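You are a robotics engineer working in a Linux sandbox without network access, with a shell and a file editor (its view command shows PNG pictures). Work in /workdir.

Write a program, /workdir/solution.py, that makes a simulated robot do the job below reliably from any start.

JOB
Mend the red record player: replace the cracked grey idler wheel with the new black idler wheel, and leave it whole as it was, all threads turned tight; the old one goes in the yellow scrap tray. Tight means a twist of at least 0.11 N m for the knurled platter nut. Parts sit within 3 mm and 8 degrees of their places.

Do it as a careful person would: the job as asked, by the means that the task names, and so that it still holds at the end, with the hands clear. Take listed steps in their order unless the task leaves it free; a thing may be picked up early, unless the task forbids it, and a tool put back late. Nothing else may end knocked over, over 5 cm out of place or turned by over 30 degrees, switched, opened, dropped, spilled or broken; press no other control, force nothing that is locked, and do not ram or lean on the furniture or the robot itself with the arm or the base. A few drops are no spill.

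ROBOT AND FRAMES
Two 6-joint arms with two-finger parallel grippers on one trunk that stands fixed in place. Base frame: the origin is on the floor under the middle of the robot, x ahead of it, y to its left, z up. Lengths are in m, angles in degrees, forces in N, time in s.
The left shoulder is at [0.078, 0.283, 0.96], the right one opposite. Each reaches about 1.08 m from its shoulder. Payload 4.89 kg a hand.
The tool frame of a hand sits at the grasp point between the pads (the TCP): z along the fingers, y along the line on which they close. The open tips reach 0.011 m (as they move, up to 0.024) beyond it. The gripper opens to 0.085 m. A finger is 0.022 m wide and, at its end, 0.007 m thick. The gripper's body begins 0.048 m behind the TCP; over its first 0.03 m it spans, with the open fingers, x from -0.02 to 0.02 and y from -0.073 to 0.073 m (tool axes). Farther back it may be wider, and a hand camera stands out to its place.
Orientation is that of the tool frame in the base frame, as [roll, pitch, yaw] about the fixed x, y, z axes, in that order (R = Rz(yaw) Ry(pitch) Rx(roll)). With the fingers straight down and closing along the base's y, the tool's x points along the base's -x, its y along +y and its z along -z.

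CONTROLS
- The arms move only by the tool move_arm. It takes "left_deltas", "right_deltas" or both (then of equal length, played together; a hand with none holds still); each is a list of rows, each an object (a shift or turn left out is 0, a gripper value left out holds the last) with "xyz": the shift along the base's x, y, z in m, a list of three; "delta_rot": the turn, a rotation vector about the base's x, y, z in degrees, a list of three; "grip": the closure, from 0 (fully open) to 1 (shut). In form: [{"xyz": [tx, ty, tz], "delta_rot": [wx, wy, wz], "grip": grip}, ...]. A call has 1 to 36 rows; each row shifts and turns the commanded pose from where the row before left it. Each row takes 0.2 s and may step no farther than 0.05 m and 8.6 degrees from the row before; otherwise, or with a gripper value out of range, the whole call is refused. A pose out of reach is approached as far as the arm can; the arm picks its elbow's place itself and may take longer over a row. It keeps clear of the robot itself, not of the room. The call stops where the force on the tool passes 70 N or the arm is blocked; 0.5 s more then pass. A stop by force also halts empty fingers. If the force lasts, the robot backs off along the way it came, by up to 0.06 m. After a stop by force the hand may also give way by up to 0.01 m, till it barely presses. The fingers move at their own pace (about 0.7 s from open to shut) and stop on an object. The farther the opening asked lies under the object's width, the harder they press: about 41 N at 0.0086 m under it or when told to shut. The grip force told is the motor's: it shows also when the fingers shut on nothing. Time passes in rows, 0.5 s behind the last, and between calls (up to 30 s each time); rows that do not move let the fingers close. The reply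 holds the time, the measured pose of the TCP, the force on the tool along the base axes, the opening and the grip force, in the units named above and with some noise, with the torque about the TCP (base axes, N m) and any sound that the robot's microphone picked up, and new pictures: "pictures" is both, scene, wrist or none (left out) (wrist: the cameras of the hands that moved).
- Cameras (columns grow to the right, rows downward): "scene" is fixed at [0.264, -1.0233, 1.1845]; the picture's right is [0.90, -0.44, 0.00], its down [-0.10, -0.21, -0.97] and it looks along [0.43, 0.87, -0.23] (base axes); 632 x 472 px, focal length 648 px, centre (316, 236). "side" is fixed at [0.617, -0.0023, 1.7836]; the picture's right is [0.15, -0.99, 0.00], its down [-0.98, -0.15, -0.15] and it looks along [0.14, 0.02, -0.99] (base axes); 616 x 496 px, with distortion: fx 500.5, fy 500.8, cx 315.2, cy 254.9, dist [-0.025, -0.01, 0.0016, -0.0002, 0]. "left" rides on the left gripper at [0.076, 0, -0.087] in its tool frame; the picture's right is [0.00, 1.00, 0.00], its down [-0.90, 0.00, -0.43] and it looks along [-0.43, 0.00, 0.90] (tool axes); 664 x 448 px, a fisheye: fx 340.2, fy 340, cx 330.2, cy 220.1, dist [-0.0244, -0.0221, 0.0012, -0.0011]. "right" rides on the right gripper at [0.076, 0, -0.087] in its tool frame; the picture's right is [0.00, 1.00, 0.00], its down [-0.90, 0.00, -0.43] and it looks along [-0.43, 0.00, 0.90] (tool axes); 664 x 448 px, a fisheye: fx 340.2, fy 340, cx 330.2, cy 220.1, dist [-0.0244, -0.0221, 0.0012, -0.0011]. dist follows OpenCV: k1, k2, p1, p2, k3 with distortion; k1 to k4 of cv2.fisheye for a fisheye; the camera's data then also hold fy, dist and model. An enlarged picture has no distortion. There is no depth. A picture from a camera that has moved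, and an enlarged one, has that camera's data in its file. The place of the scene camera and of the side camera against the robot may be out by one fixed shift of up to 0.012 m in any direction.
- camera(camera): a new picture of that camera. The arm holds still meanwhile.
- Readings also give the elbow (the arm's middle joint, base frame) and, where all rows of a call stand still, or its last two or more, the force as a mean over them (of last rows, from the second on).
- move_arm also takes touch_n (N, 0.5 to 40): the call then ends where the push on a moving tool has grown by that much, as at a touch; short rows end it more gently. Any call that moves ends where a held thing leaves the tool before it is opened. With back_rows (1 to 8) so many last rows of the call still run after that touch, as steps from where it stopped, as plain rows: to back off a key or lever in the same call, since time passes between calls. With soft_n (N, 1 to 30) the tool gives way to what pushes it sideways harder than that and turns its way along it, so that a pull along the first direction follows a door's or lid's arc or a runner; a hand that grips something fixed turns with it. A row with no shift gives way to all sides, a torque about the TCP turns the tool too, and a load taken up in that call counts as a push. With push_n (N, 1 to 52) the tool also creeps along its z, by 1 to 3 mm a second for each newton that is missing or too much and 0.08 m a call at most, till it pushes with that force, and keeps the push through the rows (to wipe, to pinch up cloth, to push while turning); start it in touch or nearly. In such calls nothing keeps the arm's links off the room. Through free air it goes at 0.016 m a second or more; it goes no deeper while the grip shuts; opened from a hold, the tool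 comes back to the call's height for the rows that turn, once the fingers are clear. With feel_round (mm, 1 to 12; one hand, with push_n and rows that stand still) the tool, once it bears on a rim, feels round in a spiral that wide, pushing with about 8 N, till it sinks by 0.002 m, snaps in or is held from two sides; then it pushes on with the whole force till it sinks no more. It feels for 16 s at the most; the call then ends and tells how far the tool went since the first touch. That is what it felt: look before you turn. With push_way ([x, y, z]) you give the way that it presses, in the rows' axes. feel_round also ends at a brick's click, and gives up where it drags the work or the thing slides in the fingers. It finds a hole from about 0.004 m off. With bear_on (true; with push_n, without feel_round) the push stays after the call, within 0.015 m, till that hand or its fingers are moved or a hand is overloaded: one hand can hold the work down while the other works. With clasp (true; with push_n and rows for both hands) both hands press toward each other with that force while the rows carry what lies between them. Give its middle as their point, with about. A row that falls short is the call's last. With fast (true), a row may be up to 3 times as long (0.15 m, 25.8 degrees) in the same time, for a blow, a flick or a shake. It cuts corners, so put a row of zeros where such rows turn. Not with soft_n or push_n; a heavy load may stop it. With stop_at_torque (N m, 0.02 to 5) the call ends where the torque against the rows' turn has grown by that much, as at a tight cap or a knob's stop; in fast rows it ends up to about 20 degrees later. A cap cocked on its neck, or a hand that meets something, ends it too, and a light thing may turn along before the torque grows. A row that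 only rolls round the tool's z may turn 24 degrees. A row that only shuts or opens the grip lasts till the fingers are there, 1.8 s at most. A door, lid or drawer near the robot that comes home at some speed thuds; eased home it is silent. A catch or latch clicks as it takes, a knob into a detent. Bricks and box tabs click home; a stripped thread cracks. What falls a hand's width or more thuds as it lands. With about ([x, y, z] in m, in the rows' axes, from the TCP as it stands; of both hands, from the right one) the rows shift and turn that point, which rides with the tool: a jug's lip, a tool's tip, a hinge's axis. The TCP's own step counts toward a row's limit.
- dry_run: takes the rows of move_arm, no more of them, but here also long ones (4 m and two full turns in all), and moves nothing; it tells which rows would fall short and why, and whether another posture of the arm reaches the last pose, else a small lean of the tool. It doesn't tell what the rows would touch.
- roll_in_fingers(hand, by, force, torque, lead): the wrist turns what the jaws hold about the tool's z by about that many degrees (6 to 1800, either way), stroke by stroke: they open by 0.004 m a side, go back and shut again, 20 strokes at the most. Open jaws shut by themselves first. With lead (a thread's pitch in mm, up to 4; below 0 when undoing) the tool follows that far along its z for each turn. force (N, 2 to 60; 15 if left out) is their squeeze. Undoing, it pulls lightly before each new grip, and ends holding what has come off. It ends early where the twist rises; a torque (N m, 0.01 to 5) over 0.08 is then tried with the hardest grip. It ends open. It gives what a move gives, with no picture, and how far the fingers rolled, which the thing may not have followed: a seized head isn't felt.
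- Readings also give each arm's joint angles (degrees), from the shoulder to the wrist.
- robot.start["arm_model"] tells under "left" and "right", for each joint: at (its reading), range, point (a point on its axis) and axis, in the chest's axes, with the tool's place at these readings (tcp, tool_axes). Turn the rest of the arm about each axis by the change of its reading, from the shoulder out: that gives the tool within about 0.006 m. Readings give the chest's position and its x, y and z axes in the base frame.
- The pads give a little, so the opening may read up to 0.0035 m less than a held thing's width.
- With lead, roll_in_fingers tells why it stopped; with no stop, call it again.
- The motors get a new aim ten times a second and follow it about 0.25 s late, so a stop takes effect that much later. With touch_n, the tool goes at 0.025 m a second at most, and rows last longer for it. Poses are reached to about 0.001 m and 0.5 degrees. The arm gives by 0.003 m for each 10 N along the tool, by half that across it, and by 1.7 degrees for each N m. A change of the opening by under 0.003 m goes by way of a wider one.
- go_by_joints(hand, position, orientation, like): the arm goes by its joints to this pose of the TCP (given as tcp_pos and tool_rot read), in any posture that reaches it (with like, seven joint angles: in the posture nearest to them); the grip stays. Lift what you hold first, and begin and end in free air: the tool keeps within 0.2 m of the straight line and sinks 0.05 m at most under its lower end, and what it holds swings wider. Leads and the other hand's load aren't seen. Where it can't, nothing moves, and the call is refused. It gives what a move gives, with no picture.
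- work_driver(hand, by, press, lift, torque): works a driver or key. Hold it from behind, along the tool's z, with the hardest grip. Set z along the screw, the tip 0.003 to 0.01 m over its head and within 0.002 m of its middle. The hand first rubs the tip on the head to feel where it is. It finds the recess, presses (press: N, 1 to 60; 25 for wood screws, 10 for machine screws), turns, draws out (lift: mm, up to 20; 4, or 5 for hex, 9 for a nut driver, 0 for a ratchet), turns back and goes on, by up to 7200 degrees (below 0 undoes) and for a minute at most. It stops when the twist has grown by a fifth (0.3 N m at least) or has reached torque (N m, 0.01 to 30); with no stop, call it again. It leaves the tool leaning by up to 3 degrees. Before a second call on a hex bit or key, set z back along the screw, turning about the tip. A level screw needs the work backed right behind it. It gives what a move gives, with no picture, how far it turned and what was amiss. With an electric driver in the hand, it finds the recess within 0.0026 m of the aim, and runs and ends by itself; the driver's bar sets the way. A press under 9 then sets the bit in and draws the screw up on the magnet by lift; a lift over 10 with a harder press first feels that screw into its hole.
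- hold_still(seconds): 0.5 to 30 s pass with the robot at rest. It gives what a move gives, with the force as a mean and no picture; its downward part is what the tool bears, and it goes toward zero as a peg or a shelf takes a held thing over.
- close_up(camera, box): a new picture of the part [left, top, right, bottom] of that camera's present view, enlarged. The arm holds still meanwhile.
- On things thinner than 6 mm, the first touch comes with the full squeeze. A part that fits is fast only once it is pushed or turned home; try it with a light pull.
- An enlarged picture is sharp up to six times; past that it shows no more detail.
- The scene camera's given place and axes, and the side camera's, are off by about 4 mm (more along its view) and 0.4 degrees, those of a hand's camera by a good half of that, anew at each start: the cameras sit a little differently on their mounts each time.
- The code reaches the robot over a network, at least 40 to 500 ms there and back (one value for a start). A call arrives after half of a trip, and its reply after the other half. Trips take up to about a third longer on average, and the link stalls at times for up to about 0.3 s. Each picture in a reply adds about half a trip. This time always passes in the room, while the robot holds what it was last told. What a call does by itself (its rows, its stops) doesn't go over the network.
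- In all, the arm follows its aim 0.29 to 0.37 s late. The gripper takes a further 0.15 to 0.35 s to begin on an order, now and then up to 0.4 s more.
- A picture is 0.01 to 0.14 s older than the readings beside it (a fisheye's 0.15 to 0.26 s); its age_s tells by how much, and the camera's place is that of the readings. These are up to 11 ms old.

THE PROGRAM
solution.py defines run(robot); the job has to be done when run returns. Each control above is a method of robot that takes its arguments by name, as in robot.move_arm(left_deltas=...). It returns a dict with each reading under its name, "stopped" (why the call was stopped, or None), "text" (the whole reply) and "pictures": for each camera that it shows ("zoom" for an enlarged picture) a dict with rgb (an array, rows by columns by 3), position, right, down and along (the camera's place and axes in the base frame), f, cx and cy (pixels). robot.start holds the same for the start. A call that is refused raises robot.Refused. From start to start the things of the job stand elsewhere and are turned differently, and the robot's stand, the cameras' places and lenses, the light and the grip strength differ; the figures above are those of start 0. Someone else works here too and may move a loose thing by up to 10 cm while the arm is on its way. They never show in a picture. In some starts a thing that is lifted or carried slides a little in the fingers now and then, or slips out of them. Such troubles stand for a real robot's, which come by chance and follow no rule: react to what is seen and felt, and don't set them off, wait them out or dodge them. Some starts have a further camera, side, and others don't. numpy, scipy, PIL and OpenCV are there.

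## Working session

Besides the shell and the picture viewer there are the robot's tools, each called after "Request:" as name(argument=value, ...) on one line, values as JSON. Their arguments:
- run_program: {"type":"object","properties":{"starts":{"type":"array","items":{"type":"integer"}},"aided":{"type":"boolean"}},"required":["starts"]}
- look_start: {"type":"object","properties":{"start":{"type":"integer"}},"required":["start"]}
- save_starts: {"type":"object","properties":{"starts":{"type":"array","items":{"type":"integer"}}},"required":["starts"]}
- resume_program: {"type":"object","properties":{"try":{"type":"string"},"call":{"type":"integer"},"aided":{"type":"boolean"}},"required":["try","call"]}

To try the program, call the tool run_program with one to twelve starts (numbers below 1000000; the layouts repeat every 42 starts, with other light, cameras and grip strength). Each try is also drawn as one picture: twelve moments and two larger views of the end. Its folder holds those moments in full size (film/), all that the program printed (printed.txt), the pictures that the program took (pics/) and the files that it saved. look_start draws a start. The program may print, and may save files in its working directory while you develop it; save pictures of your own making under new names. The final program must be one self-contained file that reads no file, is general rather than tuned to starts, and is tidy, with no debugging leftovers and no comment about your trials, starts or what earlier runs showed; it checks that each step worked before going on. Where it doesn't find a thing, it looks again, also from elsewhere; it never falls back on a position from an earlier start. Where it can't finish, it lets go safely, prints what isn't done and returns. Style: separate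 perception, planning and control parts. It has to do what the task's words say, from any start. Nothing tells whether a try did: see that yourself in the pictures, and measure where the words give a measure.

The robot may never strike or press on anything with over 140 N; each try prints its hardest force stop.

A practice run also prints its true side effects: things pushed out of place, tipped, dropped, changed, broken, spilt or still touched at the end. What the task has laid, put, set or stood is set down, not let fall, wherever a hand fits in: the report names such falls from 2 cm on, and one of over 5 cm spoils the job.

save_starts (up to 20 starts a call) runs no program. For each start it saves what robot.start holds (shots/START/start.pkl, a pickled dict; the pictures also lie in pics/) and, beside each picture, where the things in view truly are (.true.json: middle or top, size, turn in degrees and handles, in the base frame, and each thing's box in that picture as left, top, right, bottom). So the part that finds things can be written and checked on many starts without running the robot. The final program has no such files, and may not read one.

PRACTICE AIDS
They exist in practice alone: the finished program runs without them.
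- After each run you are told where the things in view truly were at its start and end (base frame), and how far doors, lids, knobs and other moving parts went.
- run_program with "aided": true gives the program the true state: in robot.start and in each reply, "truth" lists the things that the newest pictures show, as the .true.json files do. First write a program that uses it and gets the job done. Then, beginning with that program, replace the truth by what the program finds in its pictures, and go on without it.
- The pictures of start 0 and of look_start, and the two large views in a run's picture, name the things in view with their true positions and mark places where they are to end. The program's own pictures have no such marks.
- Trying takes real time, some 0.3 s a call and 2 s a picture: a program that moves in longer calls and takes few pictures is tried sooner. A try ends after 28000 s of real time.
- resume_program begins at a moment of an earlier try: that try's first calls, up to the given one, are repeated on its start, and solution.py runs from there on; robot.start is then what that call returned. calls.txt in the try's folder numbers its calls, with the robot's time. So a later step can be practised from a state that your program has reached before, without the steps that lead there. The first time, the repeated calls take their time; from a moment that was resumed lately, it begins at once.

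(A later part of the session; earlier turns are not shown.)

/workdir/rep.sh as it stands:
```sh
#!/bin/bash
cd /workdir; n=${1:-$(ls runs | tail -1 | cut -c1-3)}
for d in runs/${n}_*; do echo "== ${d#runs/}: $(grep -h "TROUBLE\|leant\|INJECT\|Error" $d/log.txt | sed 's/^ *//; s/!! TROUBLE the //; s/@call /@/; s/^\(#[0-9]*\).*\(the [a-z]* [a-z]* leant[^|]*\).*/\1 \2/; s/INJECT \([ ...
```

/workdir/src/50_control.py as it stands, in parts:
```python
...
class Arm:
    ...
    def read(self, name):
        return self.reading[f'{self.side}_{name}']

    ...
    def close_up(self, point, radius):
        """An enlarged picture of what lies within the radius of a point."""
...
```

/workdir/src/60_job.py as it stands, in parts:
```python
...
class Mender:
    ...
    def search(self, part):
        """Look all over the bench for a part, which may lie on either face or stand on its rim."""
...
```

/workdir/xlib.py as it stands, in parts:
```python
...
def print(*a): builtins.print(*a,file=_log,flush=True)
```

```bash
cd /workdir && grep -n "TROUBLE" -B14 -A62 runs/033_start61/log.txt | cut -c1-190
```

```text
381-    > look_closely left platter nut P[714.4 311.4 742.6] t0.0 f89
382-     #155 close_up {'camera': 'left', 'box': [270, 178, 387, 296]}
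383-        T knurled platter nut [0.715, 0.311, 0.736] [0.73, 0.743]
384-      . fit P[719.  311.5 739.8] t5.7 support 0.35
385-      . fit P[716.3 311.5 742.4] t0.6 support 0.80
386-     = follow_part P[716.3 311.5 742.4] t0.6
387-    = look_closely P[716.2 311.5 742.6] t0.0
388-    #156 t343 l 4  F[716.2 311.  771.3] y-0 t0 f [-0.4, -0.3, 0.2] tz 0.0 gap 39.5  
389-    #157 t345 l 6 {'touch_n': 4.0} F[716.3 311.1 756.3] y-0 t0 f [-0.4, 0.2, -0.4] tz 0.03 gap 39.5  
390-   = approach P[716.2 311.5 742.6] t0.0
391-   #158 t347 l 2  F[716.3 311.1 756.3] y0 t0 f [0.1, -0.1, 0.9] tz 0.0 gap 24.9  
392-  = pick P[716.2 311.5 742.6] t0.0
393- > lower_onto_post 144 0.01
394-  #159 t349 l 31  F[716.5 312.  859.3] y0 t0 f [0.5, -0.5, -0.3] tz -0.01 gap 0.2 stopped in row 8 (left hand): the held thing left the tool; the commanded pose is now the  
395:  !! TROUBLE the platter nut slipped out of the fingers @call 159
396-> free_hands
397- #160 t351 l 1  F[716.3 311.8 859.4] y0 t0 f [0.7, -0.1, 0.3] tz 0.0 gap 14.2  
398- #161 t352 l 2  F[716.  311.9 879. ] y0 t0 f [-0.5, 0.6, 0.1] tz -0.01 gap 14.2  
399-> start_nut
400- > take platter nut
401-  > bring_within_reach platter nut
402-   > search platter nut
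403-    > look_at left [716.4 312.  729.6] 0.3
404-     #162 t354 l 7  F[733.3 309.8 936.2] y-9 t0 f [-0.5, 0.5, 0.6] tz 0.02 gap 85.0  
405-     #163 camera {'camera': 'left'}
406-    = look_at .
407-    > identify left . platter nut [0.7471, 0.7936, 0.8296] []
408-     = spot_candidates [P[715.1 314.2 747.1] t0.0, P[758.8  90.6 793.6] t0.0, P[972.1 252.2 747.1] t0.0]
409-     #164 close_up {'camera': 'left', 'box': [297, 102, 364, 169]}
410-        T knurled platter nut [0.715, 0.313, 0.736] [0.73, 0.743]
411-      . fit P[718.  314.4 742.4] t3.0 support 0.38
412-      . fit P[716.3 314.9 742. ] t25.5 support 0.41
413-      . fit P[717.9 314.2 742.7] t5.1 support 0.37
414-      . fit P[717.8 314.3 743.1] t4.2 support 0.39
415-      . fit P[718.  314.5 742.8] t3.8 support 0.39
416-      . fit P[718.  314.7 742.7] t4.4 support 0.40
417-      . fit P[716.7 315.1 740.7] t24.0 support 0.36
418-      . fit P[717.4 314.5 741.2] t2.7 support 0.84
419-      . fit P[717.6 314.5 739.9] t26.1 support 0.80
420-      . fit P[717.5 314.5 740.8] t4.0 support 0.83
421-      . fit P[717.3 314.6 741.6] t3.8 support 0.84
422-      . fit P[717.3 314.6 741.7] t3.6 support 0.87
423-      . fit P[717.4 314.6 741.3] t3.1 support 0.85
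424-      . fit P[717.6 314.5 740.4] t1.9 support 0.84
425-     = recognise_part P[717.3 314.6 741.7] t3.6
426-    = identify P[717.3 314.6 741.7] t3.6
427-  > pick left platter nut .
428-   > approach left platter nut .
429-    #165 t360 l 10  F[716.9 314.2 791.6] y-0 t0 f [-0.7, -0.5, -0.1] tz 0.03 gap 39.9  
430-    > look_closely left platter nut P[717.1 314.6 742.6] t0.0
431-     #166 close_up {'camera': 'left', 'box': [271, 181, 389, 299]}
432-        T knurled platter nut [0.715, 0.313, 0.736] [0.73, 0.743]
433-      . fit P[718.7 313.7 740.1] t5.6 support 0.36
434-      . fit P[716.2 313.7 742.5] t0.6 support 0.82
435-     = follow_part P[716.2 313.7 742.5] t0.6
436-    = look_closely P[716.2 313.7 742.6] t0.0
437-    #167 t362 l 4  F[716.1 313.7 770.5] y-0 t0 f [-0.2, 0.7, 0.5] tz -0.03 gap 39.9  
438-    #168 t364 l 6 {'touch_n': 4.0} F[715.9 313.8 756.9] y-0 t0 f [-0.8, -0.4, -0.4] tz 0.07 gap 39.9  
439-   = approach P[716.2 313.7 742.6] t0.0
440-   #169 t366 l 2  F[715.9 313.8 756.9] y-0 t0 f [-0.3, 0.1, 0.5] tz -0.01 gap 25.0  
441-  = pick P[716.2 313.7 742.6] t0.0
442- > lower_onto_post 144 0.01
443-  #170 t373 l 31  F[846.7 175.3 866.6] y144 t0 f [-0.6, 0.0, -0.3] tz 0.01 gap 25.0  
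444-  > check_hold left
445-   #171 close_up {'camera': 'left', 'box': [262, 219, 396, 353]}
446-      T record platter [0.846, 0.175, 0.802] [0.784, 0.821]
447-      T knurled platter nut [0.847, 0.175, 0.846] [0.84, 0.853]
448-    . fit P[847.9 175.2 851.6] t0.1 support 0.85
449-    . fit P[847.6 175.4 851.1] t0.9 support 0.86
450-    . fit P[847.9 175.1 851.7] t0.1 support 0.85
451-    . fit P[845.8 176.7 849.3] t22.9 support 0.54
452-    . fit P[848.1 175.  851.9] t0.4 support 0.85
453-   = find_held_part P[847.6 175.4 851.1] t0.3
454-  #172 t375 l 2  F[845.8 174.6 860.8] y144 t0 f [-0.4, -0.3, 0.1] tz 0.01 gap 25.0  
455-  #173 t377 l 12 {'touch_n': 4.0} F[845.7 174.7 856.3] y144 t0 f [-0.3, 0.5, -0.7] tz -0.01 gap 25.0 stopped in row 5 (left hand): the force on the tool changed by as much as was asked; 
456- #174 t382 l 24 {'push_n': 5.0, 'stop_at_torque': 0.2} F[845.4 174.8 855.3] y-144 t0 f [-0.5, 0.6, 3.4] tz 0.05 gap 25.0  
457- #175 t383 l 2  F[845.4 174.8 855.3] y-144 t0 f [0.3, -0.5, 2.2] tz -0.04 gap 25.0  
```

Request:
run_program(starts=[1030,1031,1032,1033,1034,1035,1036,1037,1038,1039,1024,1008], aided=true)

```text
start 1030: the program ran to its end; ended at 503 s after 219 calls; force stops 0; side effects: none; picture: runs/034_start1030/film.png
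truly, at the start (base frame, m): red record player middle [0.822, 0.179, 0.78], turned -157.0 degrees; black idler wheel middle [0.89, -0.156, 0.743], turned -173.0 degrees; record platter middle [0.852, 0.191, 0.802], turned -157.0 degrees; knurled platter nut middle [0.852, 0.191, 0.828], turned -157.0 degrees; player scrap top [0.741, -0.181, 0.734], turned -98.0 degrees; yellow scrap tray middle [0.741, -0.181, 0.744], turned -98.0 degrees
truly, at the end (base frame, m): red record player middle [0.822, 0.179, 0.78], turned -157.0 degrees; black idler wheel middle [0.798, 0.213, 0.787], turned -168.0 degrees; record platter middle [0.851, 0.191, 0.802], turned -158.0 degrees; knurled platter nut middle [0.852, 0.191, 0.828], turned -1.0 degrees; cracked grey idler wheel middle [0.746, -0.182, 0.738], turned -131.0 degrees; player scrap top [0.741, -0.181, 0.734], turned -98.0 degrees; yellow scrap tray middle [0.741, -0.181, 0.744], turned -98.0 degrees

start 1031: the program ran to its end; ended at 454 s after 211 calls; force stops 0; side effects: none; picture: runs/034_start1031/film.png
truly, at the start (base frame, m): red record player middle [0.88, 0.127, 0.78], turned -101.0 degrees; black idler wheel middle [0.992, -0.092, 0.734], turned 179.0 degrees; record platter middle [0.886, 0.158, 0.802], turned -101.0 degrees; knurled platter nut middle [0.886, 0.158, 0.828], turned -101.0 degrees; player scrap top [0.779, -0.18, 0.734], turned -67.0 degrees; yellow scrap tray middle [0.779, -0.18, 0.744], turned -67.0 degrees
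truly, at the end (base frame, m): red record player middle [0.88, 0.127, 0.78], turned -101.0 degrees; black idler wheel middle [0.837, 0.126, 0.787], turned -174.0 degrees; record platter middle [0.886, 0.158, 0.802], turned -101.0 degrees; knurled platter nut middle [0.886, 0.158, 0.828], turned 34.0 degrees; cracked grey idler wheel middle [0.785, -0.184, 0.738], turned -129.0 degrees; player scrap top [0.779, -0.18, 0.734], turned -67.0 degrees; yellow scrap tray middle [0.779, -0.18, 0.744], turned -67.0 degrees

start 1032: the program ran to its end; ended at 462 s after 208 calls; force stops 0; side effects: none; picture: runs/034_start1032/film.png
truly, at the start (base frame, m): red record player middle [0.801, 0.146, 0.78], turned -110.0 degrees; black idler wheel middle [0.968, -0.152, 0.734], turned -177.0 degrees; record platter middle [0.812, 0.176, 0.802], turned -110.0 degrees; knurled platter nut middle [0.812, 0.176, 0.828], turned -110.0 degrees; player scrap top [0.698, -0.151, 0.734], turned -79.0 degrees; yellow scrap tray middle [0.698, -0.151, 0.744], turned -79.0 degrees
truly, at the end (base frame, m): red record player middle [0.801, 0.146, 0.78], turned -110.0 degrees; black idler wheel middle [0.759, 0.151, 0.787], turned -171.0 degrees; record platter middle [0.812, 0.176, 0.802], turned -110.0 degrees; knurled platter nut middle [0.812, 0.176, 0.828], turned 34.0 degrees; cracked grey idler wheel middle [0.7, -0.152, 0.738], turned -132.0 degrees; player scrap top [0.698, -0.151, 0.734], turned -79.0 degrees; yellow scrap tray middle [0.698, -0.151, 0.744], turned -79.0 degrees

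start 1033: the program ran to its end; ended at 488 s after 223 calls; force stops 0; side effects: none; picture: runs/034_start1033/film.png
truly, at the start (base frame, m): red record player middle [0.909, 0.255, 0.78], turned -63.0 degrees; black idler wheel middle [0.923, -0.083, 0.743], turned -80.0 degrees; record platter middle [0.894, 0.283, 0.802], turned -63.0 degrees; knurled platter nut middle [0.894, 0.283, 0.828], turned -63.0 degrees; player scrap top [0.763, -0.073, 0.734], turned -74.0 degrees; yellow scrap tray middle [0.763, -0.073, 0.744], turned -74.0 degrees; new spares board middle [0.933, -0.06, 0.734], turned -62.0 degrees
truly, at the end (base frame, m): red record player middle [0.909, 0.255, 0.78], turned -63.0 degrees; black idler wheel middle [0.876, 0.227, 0.787], turned -76.0 degrees; record platter middle [0.894, 0.283, 0.802], turned -63.0 degrees; white idler cap middle [0.876, 0.227, 0.797], turned -63.0 degrees; knurled platter nut middle [0.894, 0.283, 0.828], turned -2.0 degrees; cracked grey idler wheel middle [0.765, -0.072, 0.738], turned -125.0 degrees; player scrap top [0.763, -0.073, 0.734], turned -74.0 degrees

start 1034: the program ran to its end; ended at 459 s after 214 calls; force stops 0; side effects: none; picture: runs/034_start1034/film.png
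truly, at the start (base frame, m): red record player middle [0.834, 0.17, 0.78], turned -137.0 degrees; black idler wheel middle [0.98, -0.067, 0.734], turned 87.0 degrees; record platter middle [0.857, 0.192, 0.802], turned -137.0 degrees; knurled platter nut middle [0.857, 0.192, 0.828], turned -137.0 degrees; player scrap top [0.733, -0.122, 0.734], turned -84.0 degrees; yellow scrap tray middle [0.733, -0.122, 0.744], turned -84.0 degrees
truly, at the end (base frame, m): red record player middle [0.834, 0.17, 0.78], turned -137.0 degrees; black idler wheel middle [0.799, 0.194, 0.787], turned 97.0 degrees; record platter middle [0.857, 0.192, 0.802], turned -141.0 degrees; knurled platter nut middle [0.857, 0.192, 0.828], turned -1.0 degrees; cracked grey idler wheel middle [0.736, -0.122, 0.738], turned -128.0 degrees; player scrap top [0.733, -0.122, 0.734], turned -84.0 degrees; yellow scrap tray middle [0.733, -0.122, 0.744], turned -84.0 degrees

start 1035: the program ran to its end; ended at 470 s after 210 calls; force stops 0; side effects: none; picture: runs/034_start1035/film.png
truly, at the start (base frame, m): red record player middle [0.913, 0.291, 0.78], turned -79.0 degrees; black idler wheel middle [1.021, -0.122, 0.743], turned 71.0 degrees; record platter middle [0.906, 0.322, 0.802], turned -79.0 degrees; knurled platter nut middle [0.906, 0.322, 0.828], turned -79.0 degrees; player scrap top [0.79, -0.038, 0.734], turned -98.0 degrees; yellow scrap tray middle [0.79, -0.038, 0.744], turned -98.0 degrees
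truly, at the end (base frame, m): red record player middle [0.913, 0.291, 0.78], turned -79.0 degrees; black idler wheel middle [0.874, 0.274, 0.787], turned 84.0 degrees; record platter middle [0.906, 0.323, 0.802], turned -78.0 degrees; white idler cap middle [0.874, 0.274, 0.797], turned -80.0 degrees; knurled platter nut middle [0.906, 0.322, 0.828], turned 72.0 degrees; cracked grey idler wheel middle [0.792, -0.038, 0.738], turned -122.0 degrees; player scrap top [0.79, -0.038, 0.734], turned -98.0 degrees
truly, parts that move: brown mailing carton front bottom flap turns from 90 (shut) to 0 (open) degrees: 0 at the start, 0 to 0 on the way, 0 at the end

start 1036: the program ran to its end; ended at 475 s after 213 calls; force stops 0; side effects: none; picture: runs/034_start1036/film.png
truly, at the start (base frame, m): red record player middle [0.759, 0.15, 0.78], turned -89.0 degrees; black idler wheel middle [0.915, -0.048, 0.734], turned -11.0 degrees; record platter middle [0.758, 0.182, 0.802], turned -89.0 degrees; knurled platter nut middle [0.758, 0.182, 0.828], turned -89.0 degrees; player scrap top [0.707, -0.168, 0.734], turned -97.0 degrees; yellow scrap tray middle [0.707, -0.168, 0.744], turned -97.0 degrees; new spares board middle [0.888, -0.196, 0.734], turned -120.0 degrees
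truly, at the end (base frame, m): red record player middle [0.759, 0.15, 0.78], turned -89.0 degrees; black idler wheel middle [0.717, 0.14, 0.787], turned -9.0 degrees; record platter middle [0.758, 0.182, 0.802], turned -89.0 degrees; white idler cap middle [0.717, 0.14, 0.797], turned -89.0 degrees; knurled platter nut middle [0.758, 0.182, 0.828], turned 34.0 degrees; cracked grey idler wheel middle [0.709, -0.173, 0.738], turned -134.0 degrees; player scrap top [0.707, -0.168, 0.734], turned -97.0 degrees; yellow scrap tray middle [0.707, -0.168, 0.744], turned -97.0 degrees

start 1037: the program ran to its end; ended at 453 s after 212 calls; force stops 0; side effects: none; picture: runs/034_start1037/film.png
truly, at the start (base frame, m): red record player middle [0.79, 0.119, 0.78], turned -86.0 degrees; black idler wheel middle [0.872, -0.09, 0.743], turned 112.0 degrees; record platter middle [0.788, 0.151, 0.802], turned -86.0 degrees; knurled platter nut middle [0.788, 0.151, 0.828], turned -86.0 degrees; player scrap top [0.723, -0.127, 0.734], turned -91.0 degrees; yellow scrap tray middle [0.723, -0.127, 0.744], turned -91.0 degrees
truly, at the end (base frame, m): red record player middle [0.79, 0.119, 0.78], turned -86.0 degrees; black idler wheel middle [0.749, 0.106, 0.787], turned 106.0 degrees; record platter middle [0.787, 0.151, 0.802], turned -85.0 degrees; knurled platter nut middle [0.787, 0.151, 0.828], turned 62.0 degrees; cracked grey idler wheel middle [0.726, -0.13, 0.738], turned -130.0 degrees; player scrap top [0.723, -0.127, 0.734], turned -91.0 degrees; yellow scrap tray middle [0.723, -0.127, 0.744], turned -91.0 degrees

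start 1038: the program ran to its end; ended at 530 s after 261 calls; force stops 0; side effects: none; picture: runs/034_start1038/film.png
truly, at the start (base frame, m): red record player middle [0.848, 0.19, 0.78], turned -109.0 degrees; black idler wheel middle [0.909, -0.153, 0.743], turned -51.0 degrees; record platter middle [0.859, 0.22, 0.802], turned -109.0 degrees; knurled platter nut middle [0.859, 0.22, 0.828], turned -109.0 degrees; player scrap top [0.741, -0.117, 0.734], turned -77.0 degrees; yellow scrap tray middle [0.741, -0.117, 0.744], turned -77.0 degrees
truly, at the end (base frame, m): red record player middle [0.848, 0.19, 0.78], turned -109.0 degrees; black idler wheel middle [0.806, 0.194, 0.787], turned -35.0 degrees; record platter middle [0.859, 0.22, 0.802], turned -109.0 degrees; knurled platter nut middle [0.723, 0.303, 0.736], turned -93.0 degrees; cracked grey idler wheel middle [0.744, -0.119, 0.738], turned -128.0 degrees; player scrap top [0.741, -0.117, 0.734], turned -77.0 degrees; yellow scrap tray middle [0.741, -0.117, 0.744], turned -77.0 degrees
Stopped: the thread of the platter nut did not catch. Not done: start the platter nut on its thread; turn the platter nut tight.

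start 1039: the program ran to its end; ended at 481 s after 211 calls; force stops 0; side effects: none; picture: runs/034_start1039/film.png
truly, at the start (base frame, m): red record player middle [0.831, 0.109, 0.78], turned -92.0 degrees; black idler wheel middle [0.871, -0.207, 0.743], turned 165.0 degrees; record platter middle [0.832, 0.141, 0.802], turned -92.0 degrees; knurled platter nut middle [0.832, 0.141, 0.828], turned -92.0 degrees; player scrap top [0.733, -0.22, 0.734], turned -112.0 degrees; yellow scrap tray middle [0.733, -0.22, 0.744], turned -112.0 degrees
truly, at the end (base frame, m): red record player middle [0.83, 0.109, 0.78], turned -92.0 degrees; black idler wheel middle [0.789, 0.1, 0.787], turned 173.0 degrees; record platter middle [0.832, 0.141, 0.802], turned -92.0 degrees; knurled platter nut middle [0.832, 0.141, 0.828], turned 35.0 degrees; cracked grey idler wheel middle [0.737, -0.227, 0.738], turned -134.0 degrees; player scrap top [0.732, -0.221, 0.734], turned -113.0 degrees; yellow scrap tray middle [0.732, -0.221, 0.744], turned -113.0 degrees

start 1024: the program ran to its end; ended at 546 s after 218 calls; force stops 0; side effects: none; picture: runs/034_start1024/film.png
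truly, at the start (base frame, m): red record player middle [0.841, 0.184, 0.78], turned -119.0 degrees; black idler wheel middle [1.006, -0.066, 0.734], turned 141.0 degrees; record platter middle [0.857, 0.212, 0.802], turned -119.0 degrees; knurled platter nut middle [0.857, 0.212, 0.828], turned -119.0 degrees; player scrap top [0.749, -0.146, 0.734], turned -94.0 degrees; yellow scrap tray middle [0.749, -0.146, 0.744], turned -94.0 degrees
truly, at the end (base frame, m): red record player middle [0.841, 0.184, 0.78], turned -119.0 degrees; black idler wheel middle [0.8, 0.196, 0.787], turned 148.0 degrees; record platter middle [0.856, 0.212, 0.802], turned -119.0 degrees; knurled platter nut middle [0.856, 0.212, 0.828], turned -37.0 degrees; cracked grey idler wheel middle [0.752, -0.15, 0.738], turned -129.0 degrees; player scrap top [0.749, -0.146, 0.734], turned -94.0 degrees; yellow scrap tray middle [0.749, -0.146, 0.744], turned -94.0 degrees

start 1008: the program ran to its end; ended at 444 s after 209 calls; force stops 0; side effects: none; picture: runs/034_start1008/film.png
truly, at the start (base frame, m): red record player middle [0.819, 0.198, 0.78], turned -48.0 degrees; black idler wheel middle [0.94, -0.222, 0.734], turned -83.0 degrees; record platter middle [0.798, 0.222, 0.802], turned -48.0 degrees; knurled platter nut middle [0.798, 0.222, 0.828], turned -48.0 degrees; player scrap top [0.696, -0.094, 0.734], turned -92.0 degrees; yellow scrap tray middle [0.696, -0.094, 0.744], turned -92.0 degrees; new spares board middle [0.841, -0.071, 0.734], turned -88.0 degrees
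truly, at the end (base frame, m): red record player middle [0.819, 0.198, 0.78], turned -47.0 degrees; black idler wheel middle [0.795, 0.163, 0.787], turned -78.0 degrees; record platter middle [0.797, 0.221, 0.802], turned -48.0 degrees; white idler cap middle [0.795, 0.163, 0.797], turned -47.0 degrees; knurled platter nut middle [0.797, 0.221, 0.828], turned 106.0 degrees; cracked grey idler wheel middle [0.699, -0.098, 0.738], turned -114.0 degrees; player scrap top [0.696, -0.094, 0.734], turned -92.0 degrees
```

```bash
cd /workdir && ./rep.sh 034; cat runs/034_*/printed.txt | head
```

```text
== 034_start1008: 
== 034_start1024: 
== 034_start1030: 
== 034_start1031: 
== 034_start1032: 
== 034_start1033: black idler wheel is not where it was @27;
== 034_start1034: 
== 034_start1035: 
== 034_start1036: 
== 034_start1037: 
== 034_start1038: platter nut slipped out of the fingers @161;platter nut could not be turned over @179;platter nut is not where it was @183;fingers did not shut on the platter nut @190;platter nut lay upside down @241;thread of the platter nut did not catch @254;
== 034_start1039: 
Stopped: the thread of the platter nut did not catch. Not done: start the platter nut on its thread; turn the platter nut tight.
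```

```bash
cd /workdir && awk '/^> start_nut/{f=1} f' runs/034_start1038/log.txt | grep -v "\. fit" | cut -c1-175 | sed -n 14,140p
```

```text
   = approach P[727.8 300.  742.6] t0.0
   #160 t329 l 2  F[728.2 299.8 756.6] y-19 t0 f [0.7, -0.4, -0.3] tz -0.02 gap 24.7  
  = pick P[727.8 300.  742.6] t0.0
 > lower_onto_post 144 0.01
  #161 t331 l 33  F[728.8 299.  865.3] y-19 t0 f [-0.3, 0.1, 1.0] tz -0.02 gap 0.0 stopped in row 9 (left hand): the held thing left the tool; the commanded pose is now the  
  !! TROUBLE the platter nut slipped out of the fingers @call 161
> free_hands
 #162 t332 l 1  F[728.8 299.  865.3] y-19 t0 f [-0.5, -0.2, -0.3] tz -0.01 gap 14.0  
 #163 t333 l 2  F[728.4 299.2 885.4] y-19 t0 f [-0.5, -0.7, -0.2] tz 0.0 gap 14.0  
> start_nut
 > take platter nut
  > bring_within_reach platter nut
   > search platter nut
    > look_at left [728.4 299.2 729.6] 0.3
     #164 t336 l 7  F[746.5 296.4 937.7] y-10 t0 f [-0.7, 0.5, -0.7] tz -0.01 gap 85.0  
     #165 camera {'camera': 'left'}
    = look_at .
    > identify left . platter nut [0.7471, 0.7936, 0.8296] []
     = spot_candidates [P[735.  332.2 747.1] t0.0, P[730.   82.2 747.1] t0.0, P[953.  273.4 793.6] t0.0]
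     #166 close_up {'camera': 'left', 'box': [336, 104, 402, 170]}
        T knurled platter nut [0.736, 0.333, 0.736] [0.73, 0.743]
     = recognise_part P[737.2 332.6 744. ] t0.4
    = identify P[737.2 332.6 744. ] t0.4
  > pick left platter nut .
   > approach left platter nut .
    #167 t341 l 11  F[737.8 333.1 792. ] y-19 t0 f [0.4, 0.4, 0.5] tz 0.03 gap 39.1  
    > look_closely left platter nut P[737.5 332.7 742.6] t0.0
     #168 close_up {'camera': 'left', 'box': [269, 181, 387, 298]}
        T knurled platter nut [0.736, 0.333, 0.736] [0.73, 0.743]
     = follow_part P[737.2 332.8 743. ] t0.0
    = look_closely P[737.4 332.7 742.6] t0.0
    #169 t343 l 4  F[737.8 334.3 770.9] y-19 t0 f [1.3, 0.3, 1.2] tz -0.03 gap 39.1  
    #170 t345 l 6 {'touch_n': 4.0} F[737.7 331.5 756.2] y-19 t0 f [0.1, -0.1, -0.7] tz 0.01 gap 39.1  
   = approach P[737.4 332.7 742.6] t0.0
   #171 t346 l 2  F[737.6 331.6 756.2] y-19 t0 f [0.6, 0.6, -0.3] tz 0.0 gap 25.0  
  = pick P[737.4 332.7 742.6] t0.0
  > turn_over
   > turning_spot platter nut
   = turning_spot [P[726.  336.  742.6] t0.0 f83, [F[724.7 325.9 756. ] y83 t35, F[728.5 355.7 752.8] y83 t55, F[726.5 340.  762.1] y83 t10]]
   > set_down left F[726.5 335.8 756.2] y-19 t0
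    #172 t348 l 6  F[726.4 335.5 767.9] y-19 t0 f [0.5, -0.5, 0.2] tz 0.0 gap 25.0  
    #173 t351 l 12 {'touch_n': 3.0} F[726.7 335.  756.3] y-19 t0 f [-0.7, 1.3, 0.3] tz -0.03 gap 25.0 stopped in row 10 (left hand): the force on the tool changed by as much a
    #174 t352 l 1  F[726.6 334.9 756.3] y-19 t0 f [0.5, -0.3, 0.7] tz -0.01 gap 38.8  
    #175 t354 l 2  F[726.8 335.1 790.1] y-19 t0 f [0.5, 0.3, -0.6] tz -0.01 gap 38.8  
   #176 t358 l 21  F[724.3 324.7 774.8] y83 t35 f [0.6, 1.2, 0.6] tz -0.02 gap 38.8  
   > quarter_turn platter nut P[726.  336.  742.6] t0.0 f83 F[724.7 325.9 756. ] y83 t35 F[728.5 355.7 752.8] y83 t55
    #177 t361 l 8 {'touch_n': 6.0} F[723.8 326.2 762.1] y83 t35 f [-1.7, 0.1, 0.7] tz -0.02 gap 38.8 stopped in row 8 (left hand): the force on the tool changed by as much as 
    #178 t362 l 2  F[723.8 326.2 762.2] y83 t35 f [0.7, 0.1, -0.3] tz 0.04 gap 0.0  
    #179 t364 l 1  F[723.7 326.1 762.6] y83 t35 f [-0.7, 0.2, 2.1] tz -0.02 gap 39.8  
    !! TROUBLE the platter nut could not be turned over @call 179
> free_hands
 #180 t365 l 2  F[722.8 326.2 781.3] y83 t35 f [1.3, -0.1, -0.6] tz 0.01 gap 39.8  
> start_nut
 > take platter nut
  > bring_within_reach platter nut
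  > pick left platter nut .
   > approach left platter nut .
    #181 t370 l 21  F[727.2 335.4 792.1] y-19 t0 f [0.6, 0.7, -0.6] tz -0.01 gap 39.8  
    > look_closely left platter nut P[726.2 335.2 742.6] t0.0 f71
     #182 close_up {'camera': 'left', 'box': [269, 179, 387, 296]}
        T knurled platter nut [0.727, 0.352, 0.736] [0.73, 0.743]
     = follow_part None
    > lose left platter nut P[726.2 335.2 742.6] t0.0 f71
     #183 close_up {'camera': 'left', 'box': [255, 165, 400, 310]}
        T knurled platter nut [0.727, 0.352, 0.736] [0.73, 0.743]
     > note_if_on_rim platter nut [[., P[726.2 335.2 742.6] t0.0 f71]]
     = note_if_on_rim True
    !! TROUBLE the platter nut is not where it was @call 183
> free_hands
 #184 t372 l 2  F[728.3 334.7 811.7] y-19 t0 f [-0.7, 0.9, -0.1] tz 0.0 gap 39.8  
> start_nut
 > take platter nut
  > bring_within_reach platter nut
   > lay_flat platter nut
    > take platter nut (rim)
     > bring_within_reach platter nut (rim)
     > pick left platter nut (rim) .
      > approach left platter nut (rim) .
       #185 t376 l 18  F[725.3 354.3 799.5] y78 t0 f [0.4, -0.3, 0.1] tz 0.03 gap 26.7  
       > look_closely left platter nut (rim) P[725.6 353.9 755.6] t0.0 f168
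        #186 close_up {'camera': 'left', 'box': [271, 174, 385, 288]}
           T knurled platter nut [0.727, 0.352, 0.736] [0.73, 0.743]
       = look_closely P[728.2 349.2 755.6] t0.0 f84
       #187 t380 l 15  F[728.7 349.9 784.5] y4 t0 f [-0.2, 0.4, 0.4] tz -0.01 gap 26.7  
       #188 t383 l 9 {'touch_n': 4.0} F[728.9 350.6 764. ] y4 t0 f [-0.6, -0.3, -0.2] tz -0.01 gap 26.7  
      = approach P[728.2 349.2 755.6] t0.0 f84
      #189 t384 l 2  F[728.9 350.7 764.4] y4 t0 f [-0.6, 0.4, 0.7] tz 0.04 gap 16.0  
      #190 t386 l 1  F[729.1 350.7 763.4] y4 t0 f [-0.3, -0.4, -0.7] tz 0.04 gap 29.9  
      !! TROUBLE the fingers did not shut on the platter nut @call 190
> free_hands
 #191 t387 l 2  F[728.  349.9 783.7] y4 t0 f [0.6, 0.0, 0.5] tz 0.0 gap 29.9  
> start_nut
 > take platter nut
  > bring_within_reach platter nut
   > search platter nut
    > look_at left [726.2 335.2 729.6] 0.3
     #192 t390 l 9  F[742.  332.3 937.1] y-7 t0 f [-0.4, -0.2, -1.2] tz -0.03 gap 84.9  
     #193 camera {'camera': 'left'}
    = look_at .
    > identify left . platter nut [0.7471, 0.7936, 0.8296] []
     = spot_candidates [P[1010.6  262.   747.1] t0.0, P[730.6  78.  747.1] t0.0, P[735.7 192.5 829.6] t0.0]
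     #194 close_up {'camera': 'left', 'box': [270, 345, 330, 405]}
     = recognise_part None
     #195 close_up {'camera': 'left', 'box': [59, 159, 119, 219]}
     = recognise_part None
     #196 close_up {'camera': 'left', 'box': [95, 175, 170, 249]}
     = recognise_part None
    > look_at left [720.  400.  729.6] 0.3
     #197 t397 l 7  F[736.8 399.2 936.5] y-2 t0 f [0.3, -0.1, -0.1] tz -0.01 gap 84.9  
     #198 camera {'camera': 'left'}
    = look_at .
    > identify left . platter nut [0.7471, 0.7936, 0.8296] [[., P[1010.6  262.   747.1] t0.0], [., P[730.6  78.  747.1] t0.0], [., P[735.7 192.5 829.6] t0.0]]
     = spot_candidates [P[745.9 165.3 793.6] t0.0, P[1011.2  253.4  747.1] t0.0, P[818.2 321.4 747.1] t0.0]
     #199 close_up {'camera': 'left', 'box': [48, 172, 108, 232]}
     = recognise_part None
     #200 close_up {'camera': 'left', 'box': [197, 341, 257, 401]}
     = recognise_part None
     #201 close_up {'camera': 'left', 'box': [221, 215, 281, 275]}
     = recognise_part None
    > look_at left [720.  200.  729.6] 0.3
     #202 t405 l 10  F[737.  195.7 936.4] y-18 t0 f [0.6, 0.9, -0.4] tz -0.01 gap 84.9  
     #203 camera {'camera': 'left'}
    = look_at .
    > identify left . platter nut [0.7471, 0.7936, 0.8296] [[., P[1010.6  262.   747.1] t0.0], [., P[730.6  78.  747.1] t0.0], [., P[735.7 192.5 829.6] t0.0]]
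     = spot_candidates [P[731.7  94.5 747.1] t0.0, P[817.7 344.5 747.1] t0.0, P[730.  164.2 829.6] t0.0]
     #204 close_up {'camera': 'left', 'box': [190, 158, 251, 219]}
     = recognise_part None
```

```bash
cd /workdir && awk '/^> start_nut/{f=1} f' runs/034_start1038/log.txt | grep -v "\. fit" | cut -c1-175 | sed -n 141,330p
```

```text
     #205 close_up {'camera': 'left', 'box': [473, 163, 533, 223]}
     = recognise_part None
     #206 close_up {'camera': 'left', 'box': [232, 154, 322, 243]}
     = recognise_part None
    > look_at left [950.  400.  729.6] 0.3
     #207 t413 l 12  F[948.8 400.5 940.4] y-1 t5 f [0.3, -0.1, 0.4] tz -0.03 gap 84.9  
     #208 camera {'camera': 'left'}
    = look_at .
    > identify left . platter nut [0.7471, 0.7936, 0.8296] [[., P[1010.6  262.   747.1] t0.0], [., P[730.6  78.  747.1] t0.0], [., P[735.7 192.5 829.6] t0.0]]
     = spot_candidates [P[965.9 279.2 793.6] t0.0, P[1078.9  438.2  793.6] t0.0, P[1000.1  486.5  747.1] t0.0]
     #209 close_up {'camera': 'left', 'box': [142, 152, 210, 221]}
     = recognise_part None
     #210 close_up {'camera': 'left', 'box': [344, 264, 405, 324]}
     = recognise_part None
     #211 close_up {'camera': 'left', 'box': [395, 163, 455, 223]}
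     = recognise_part None
    > look_at left [950.  200.  729.6] 0.3
     #212 t420 l 10  F[931.6 206.4 936.3] y-14 t10 f [-0.2, -0.3, 0.0] tz 0.01 gap 84.9  
     #213 camera {'camera': 'left'}
    = look_at .
    > identify left . platter nut [0.7471, 0.7936, 0.8296] [[., P[1010.6  262.   747.1] t0.0], [., P[730.6  78.  747.1] t0.0], [., P[735.7 192.5 829.6] t0.0]]
     = spot_candidates [P[1094.2  253.5  793.6] t0.0, P[990.1 276.6 747.1] t0.0, P[885.1  54.6 747.1] t0.0]
     #214 close_up {'camera': 'left', 'box': [388, 261, 448, 321]}
     = recognise_part None
     #215 close_up {'camera': 'left', 'box': [392, 136, 454, 198]}
     = recognise_part None
     #216 close_up {'camera': 'left', 'box': [120, 92, 180, 152]}
     = recognise_part None
    > look_at left [720.  600.  729.6] 0.3
     #217 t429 l 15  F[736.5 603.9 937.3] y15 t0 f [0.1, 1.0, 0.6] tz 0.0 gap 84.9  
     #218 camera {'camera': 'left'}
    = look_at .
    > identify left . platter nut [0.7471, 0.7936, 0.8296] [[., P[1010.6  262.   747.1] t0.0], [., P[730.6  78.  747.1] t0.0], [., P[735.7 192.5 829.6] t0.0]]
     = spot_candidates [P[722.9 362.6 747.1] t0.0, P[1061.9  358.6  747.1] t0.0, P[1048.9  514.6  747.1] t0.0]
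     #219 close_up {'camera': 'left', 'box': [63, 66, 123, 126]}
        T knurled platter nut [0.727, 0.351, 0.736] [0.73, 0.743]
     = recognise_part P[726.3 352.6 745.5] t0.7
    = identify P[726.3 352.6 745.5] t0.7
  > pick left platter nut .
   > approach left platter nut .
    #220 t434 l 12  F[725.8 350.8 792.1] y-19 t0 f [1.0, 0.5, 0.1] tz -0.04 gap 39.5  
    > look_closely left platter nut P[727.  350.2 742.6] t0.0
     #221 close_up {'camera': 'left', 'box': [270, 183, 387, 300]}
        T knurled platter nut [0.727, 0.351, 0.736] [0.73, 0.743]
     = follow_part P[727.7 350.8 743. ] t0.2
    = look_closely P[728.  350.7 742.6] t0.0
    #222 t436 l 4  F[727.6 349.9 769.4] y-19 t0 f [-0.6, 0.0, 0.2] tz -0.03 gap 39.5  
    #223 t438 l 6 {'touch_n': 4.0} F[728.  350.3 756.2] y-19 t0 f [0.4, 0.3, 0.1] tz 0.01 gap 39.5  
   = approach P[728.  350.7 742.6] t0.0
   #224 t439 l 2  F[727.9 350.2 756.2] y-20 t0 f [-0.4, -0.1, -0.3] tz 0.0 gap 25.0  
  = pick P[728.  350.7 742.6] t0.0
  > turn_over
   > turning_spot platter nut
   = turning_spot [P[726.  348.  742.6] t0.0 f84, [F[724.9 337.9 756. ] y84 t35, F[728.1 367.8 752.8] y84 t55, F[726.4 352.  762.1] y84 t10]]
   > set_down left F[726.1 348.  756.2] y-19 t0
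    #225 t442 l 6  F[726.6 347.7 768. ] y-20 t0 f [-0.8, 1.3, -0.6] tz 0.0 gap 25.0  
    #226 t444 l 12 {'touch_n': 3.0} F[726.5 347.7 756.2] y-20 t0 f [0.4, -0.1, -0.6] tz 0.01 gap 25.0 stopped in row 10 (left hand): the force on the tool changed by as much a
    #227 t445 l 1  F[726.5 347.7 756.2] y-20 t0 f [0.7, 0.8, 1.1] tz 0.03 gap 38.7  
    #228 t446 l 2  F[725.7 348.3 792.1] y-19 t0 f [0.4, -0.1, -0.2] tz 0.01 gap 38.7  
   #229 t452 l 22  F[724.5 338.7 776.6] y84 t35 f [0.1, -0.4, -0.9] tz -0.01 gap 38.7  
   > quarter_turn platter nut P[726.  348.  742.6] t0.0 f84 F[724.9 337.9 756. ] y84 t35 F[728.1 367.8 752.8] y84 t55
    #230 t454 l 9 {'touch_n': 6.0} F[724.1 338.3 757.6] y84 t35 f [-0.4, 0.8, 0.3] tz 0.04 gap 38.7  
    #231 t456 l 2  F[724.1 338.3 757.6] y84 t35 f [0.3, 0.4, 0.3] tz -0.02 gap 24.8  
    #232 t461 l 24  F[728.4 367.6 757.1] y84 t55 f [-0.7, -0.1, -1.2] tz -0.03 gap 24.8  
    #233 t462 l 3 {'touch_n': 6.0} F[728.6 367.6 753.1] y84 t55 f [0.2, 0.6, 0.2] tz 0.0 gap 24.8  
    #234 t464 l 1  F[728.7 367.6 753.1] y84 t55 f [-0.1, -0.6, -0.2] tz -0.03 gap 31.0  
   #235 t469 l 24  F[724.4 336.5 758.3] y84 t35 f [0.5, 0.9, -0.1] tz -0.03 gap 31.0  
   > quarter_turn platter nut P[726.  348.  742.6] t0.0 f84 F[724.7 336.4 756. ] y84 t35 F[727.4 361.3 752.8] y84 t55
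    #236 t470 l 2 {'touch_n': 6.0} F[724.8 337.1 755.5] y84 t35 f [-0.8, 0.2, 0.3] tz 0.02 gap 31.0  
    #237 t472 l 2  F[724.7 337.  755.7] y84 t35 f [-1.4, -1.0, 0.5] tz -0.02 gap 26.2  
    #238 t478 l 27  F[728.5 359.9 756.6] y84 t55 f [0.3, 0.8, 0.5] tz 0.04 gap 26.2  
    #239 t480 l 3 {'touch_n': 6.0} F[728.2 361.4 753.5] y84 t55 f [0.6, -0.1, 0.2] tz 0.02 gap 26.2  
    #240 t481 l 1  F[728.1 361.4 753.5] y84 t55 f [-0.1, -0.7, 0.0] tz -0.01 gap 32.4  
   #241 t482 l 2  F[728.3 361.4 787. ] y84 t55 f [0.7, -0.3, 0.0] tz 0.02 gap 32.4  
  !! TROUBLE the platter nut lay upside down @call 241
> free_hands
 #242 t483 l 2  F[728.3 361.6 808. ] y84 t55 f [0.1, -0.3, 0.1] tz -0.04 gap 32.4  
> start_nut
 > take platter nut
  > bring_within_reach platter nut
  > pick left platter nut .
   > approach left platter nut .
    #243 t488 l 21  F[726.4 348.5 790.8] y-19 t0 f [0.4, -0.3, 0.8] tz 0.02 gap 39.8  
    > look_closely left platter nut P[726.4 347.7 742.6] t0.0 f71
     #244 close_up {'camera': 'left', 'box': [268, 182, 387, 300]}
        T knurled platter nut [0.727, 0.348, 0.736] [0.73, 0.743]
     = follow_part P[727.7 348.5 743.1] t0.6
    = look_closely P[728.  348.4 742.6] t0.0
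    #245 t490 l 4  F[728.9 348.3 769.5] y-19 t0 f [-0.4, -0.4, 0.2] tz -0.03 gap 39.8  
    #246 t492 l 6 {'touch_n': 4.0} F[728.2 347.5 756.2] y-19 t0 f [-0.1, -0.1, 0.1] tz 0.02 gap 39.8  
   = approach P[728.  348.4 742.6] t0.0
   #247 t493 l 2  F[728.2 347.4 756.1] y-19 t0 f [1.1, 0.7, -0.5] tz 0.01 gap 26.1  
  = pick P[728.  348.4 742.6] t0.0
 > lower_onto_post 144 0.01
  #248 t501 l 33  F[859.  221.8 865.8] y144 t0 f [-0.1, 0.1, -0.3] tz 0.01 gap 25.3  
  > check_hold left
   #249 close_up {'camera': 'left', 'box': [261, 218, 396, 353]}
      T record platter [0.859, 0.22, 0.802] [0.784, 0.821]
      T knurled platter nut [0.86, 0.221, 0.846] [0.84, 0.853]
   = find_held_part P[861.6 221.3 852.8] t0.3
  #250 t502 l 2  F[857.4 222.8 858.7] y144 t0 f [-0.3, 0.3, -0.3] tz -0.05 gap 25.3  
  #251 t504 l 13 {'touch_n': 4.0} F[857.2 222.8 856.2] y144 t0 f [0.4, -0.6, 1.6] tz -0.01 gap 24.7 stopped in row 6 (left hand): the force on the tool changed by as much as w
 #252 t510 l 24 {'push_n': 5.0, 'stop_at_torque': 0.2} F[858.1 222.4 855.9] y-144 t0 f [0.2, 1.3, 5.5] tz 0.05 gap 24.7  
 #253 t511 l 2  F[858.  222.5 855.9] y-144 t0 f [1.5, -1.4, 4.3] tz -0.01 gap 24.7  
 #254 t512 l 6 {'touch_n': 3.0} F[857.3 222.8 859.7] y-144 t0 f [-0.4, -1.0, -0.7] tz -0.02 gap 24.7  
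 !! TROUBLE the thread of the platter nut did not catch @call 254
> free_hands
 #255 t515 l 8 {'touch_n': 12.0} F[858.3 222.3 877. ] y-144 t0 f [0.2, -0.7, 0.1] tz 0.0 gap 24.7  
 > park left
  > set_down left F[728.7 300.3 755.5] y-19 t0
   #256 t521 l 26  F[730.1 301.6 766. ] y-19 t0 f [0.9, -0.3, -0.4] tz -0.03 gap 24.7  
   #257 t523 l 12 {'touch_n': 3.0} F[727.6 301.5 756. ] y-19 t0 f [-0.2, -0.9, 1.0] tz 0.02 gap 24.7 stopped in row 9 (left hand): the force on the tool changed by as much as 
   #258 t525 l 1  F[727.6 301.5 756. ] y-19 t0 f [0.1, 0.2, -0.5] tz 0.02 gap 38.4  
   #259 t526 l 2  F[727.6 300.1 790.6] y-19 t0 f [-0.6, 0.2, -0.8] tz -0.01 gap 38.4  
 #260 t527 l 2  F[727.5 299.9 811. ] y-19 t0 f [0.0, -0.4, 0.3] tz 0.05 gap 38.4  
> let_go
> withdraw
 #261 t529 l 9  F[579.3 479.9 980.1] y-0 t0 f [0.6, 0.1, -0.2] tz -0.01 gap 38.4  
cpu 38.081353266
```

```bash
cd /workdir && cat > solution.py <<'EOF'
import numpy as np, cv2
def run(robot):
    r = robot.start
    print(r['left_tcp_pos'], r['left_tool_rot'], r['left_contact_force'])
    for cam in ('scene', 'side'):
        try:
            p = robot.camera(camera=cam)['pictures'][cam]
        except Exception as e:
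            print(cam, e); continue
        d = np.array([0.72, 0.23, 0.79]) - p['position']
        u = p['cx'] + p['f'] * (d @ p['right']) / (d @ p['along']); v = p['cy'] + p['f'] * (d @ p['down']) / (d @ p['along'])
        h = int(0.15 * p['f'] / (d @ p['along']))
        H, W = p['rgb'].shape[:2]
        z = robot.close_up(camera=cam, box=[int(max(0, u - h)), int(max(0, v - h)), int(min(W - 1, u + h)), int(min(H - 1, v + h))])['pictures']['zoom']
        cv2.imwrite(f'z_{cam}.png', z['rgb'][..., ::-1])
EOF
```

```text
(no output)
```

Request:
resume_program(try="034_start1038", call=177, aided=true)

```text
start 1038: the program ran to its end; ended at 361 s after 4 calls; force stops 0; side effects: player base is still touched; picture: runs/035_start1038/film.png
truly, at the start (base frame, m): red record player middle [0.848, 0.19, 0.78], turned -109.0 degrees; black idler wheel middle [0.909, -0.153, 0.743], turned -51.0 degrees; record platter middle [0.859, 0.22, 0.802], turned -109.0 degrees; knurled platter nut middle [0.859, 0.22, 0.828], turned -109.0 degrees; player scrap top [0.741, -0.117, 0.734], turned -77.0 degrees; yellow scrap tray middle [0.741, -0.117, 0.744], turned -77.0 degrees
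truly, at the end (base frame, m): red record player middle [0.848, 0.19, 0.78], turned -109.0 degrees; black idler wheel middle [0.806, 0.194, 0.787], turned -35.0 degrees; record platter middle [0.859, 0.22, 0.802], turned -109.0 degrees; knurled platter nut middle [0.725, 0.335, 0.736], turned 90.0 degrees; cracked grey idler wheel middle [0.744, -0.119, 0.738], turned -128.0 degrees; player scrap top [0.741, -0.117, 0.734], turned -77.0 degrees; red t-shirt middle [1.096, 0.423, 0.76], its own corners (two of the hem, then the upper outer ends) [[1.064, 0.412, 0.739], [1.09, 0.405, 0.731], [1.154, 0.337, 0.731], [1.069, 0.523, 0.732]], the middle of its top edge [1.14, 0.44, 0.732], 21% lying open; small parts board middle [0.935, 0.315, 0.378], turned -90.0 degrees; yellow scrap tray middle [0.741, -0.117, 0.744], turned -77.0 degrees; toothed drive coupling middle [0.835, 0.545, 0.392], turned -90.0 degrees
[0.7237, 0.3261, 0.7622] [-179.9, 35.2, -97.3] [-1.1, -0.6, -0.3]
```

```bash
cd /workdir && ls runs/035_start1038 && python -c "
import cv2,numpy as np,glob
ims=[cv2.resize(cv2.imread(f),(620,620)) for f in sorted(glob.glob('runs/035_start1038/z_*.png'))]
cv2.imwrite('m.png',np.hstack(ims))"
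```

```text
calls.txt
film
film.png
pics
printed.txt
solution.py
z_scene.png
z_side.png
```

View /workdir/m.png

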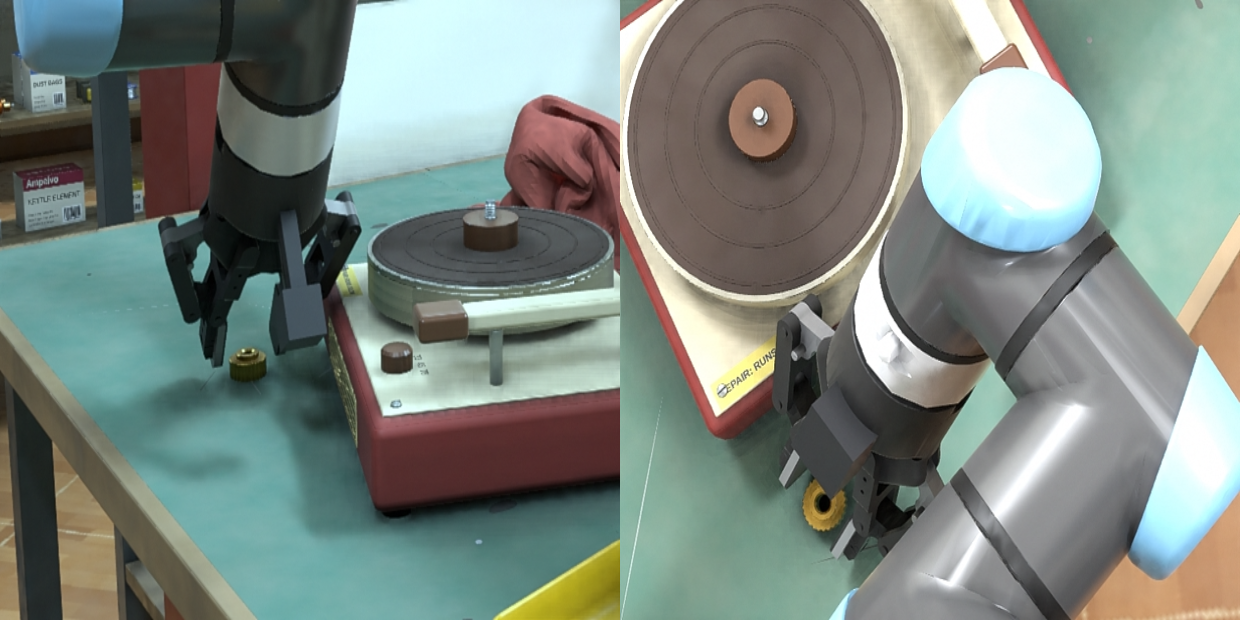

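```bash
cd /workdir && cat > t_centre.py <<'EOF'
import re, glob, sys, numpy as np
num = r'\[\s*(-?[\d.]+)\s+(-?[\d.]+)\s+(-?[\d.]+)\s*\]'
out = {}
for d in sorted(sum((glob.glob(f'runs/{n}_*') for n in sys.argv[1:]), [])):
    L = open(d + '/log.txt').read().split('\n')
    origin = pin = None
    for i, l in enumerate(L):
        if '= calibrate_camera' in l: origin = np.array(re.search(num, l).groups(), float)
        if '> note_post' in l and ('cap' in l or 'wheel' in l): pin = np.array(re.search(num, l).groups(), float)
        if '> lower_onto_post' in l:
            part = [m for m in L[:i] if re.match(r'> (put_on|start_nut)', m)][-1]
            F = []; held = None
            for m in L[i + 1:i + 30]:
                if re.search(r'#\d+ t', m): F.append(np.array(re.search(num, m).groups(), float))
                if '= find_held_part P' in m: held = np.array(re.search(num, m).groups(), float) - F[-1]; F = F[-1:]
                if 'TROUBLE' in m or (held is not None and len(F) == 3): break
            if held is None or len(F) < 3: continue
            post = origin if 'nut' in part or 'platter' in part else pin
            out.setdefault(part, []).append((d[5:], [np.linalg.norm((f + held - post)[:2]) for f in F]))
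for part, rows in out.items():
    a = np.array([r[1] for r in rows]); print(part, len(a), 'mean', a.mean(0).round(2), 'max', a.max(0).round(2))
    print('   ', [(r[0], round(r[1][1], 1), round(r[1][2], 1)) for r in sorted(rows, key=lambda r: -r[1][2])[:6]])
EOF
python t_centre.py 022 023 033 034
```

```text
> put_on black idler wheel 48 mean [1.32 0.68 0.46] max [3.32 1.82 1.93]
    [('034_start1036', np.float64(0.1), np.float64(1.9)), ('034_start1033', np.float64(1.8), np.float64(1.2)), ('022_start7', np.float64(0.6), np.float64(0.9)), ('022_start12', np.float64(0.9), np.float64(0.7)), ('033_start53', np.float64(0.9), np.float64(0.7)), ('034_start1024', np.float64(1.2), np.float64(0.6))]
> put_on idler cap 48 mean [1.25 0.69 0.38] max [2.8  2.01 0.86]
    [('022_start14', np.float64(0.4), np.float64(0.9)), ('023_start58', np.float64(0.9), np.float64(0.8)), ('023_start24', np.float64(0.8), np.float64(0.8)), ('034_start1030', np.float64(2.0), np.float64(0.7)), ('034_start1032', np.float64(1.1), np.float64(0.6)), ('022_start15', np.float64(0.8), np.float64(0.6))]
> put_on platter 48 mean [1.34 0.65 0.45] max [2.84 1.39 1.08]
    [('034_start1036', np.float64(0.8), np.float64(1.1)), ('023_start58', np.float64(0.9), np.float64(1.0)), ('033_start56', np.float64(1.4), np.float64(0.8)), ('023_start29', np.float64(1.4), np.float64(0.8)), ('022_start1', np.float64(1.1), np.float64(0.7)), ('033_start61', np.float64(1.1), np.float64(0.7))]
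> start_nut 48 mean [1.97 0.7  0.44] max [4.36 2.1  2.1 ]
    [('034_start1038', np.float64(2.1), np.float64(2.1)), ('034_start1037', np.float64(0.4), np.float64(1.2)), ('034_start1008', np.float64(0.7), np.float64(0.9)), ('034_start1031', np.float64(0.5), np.float64(0.9)), ('034_start1034', np.float64(1.1), np.float64(0.8)), ('023_start19', np.float64(0.7), np.float64(0.8))]
```

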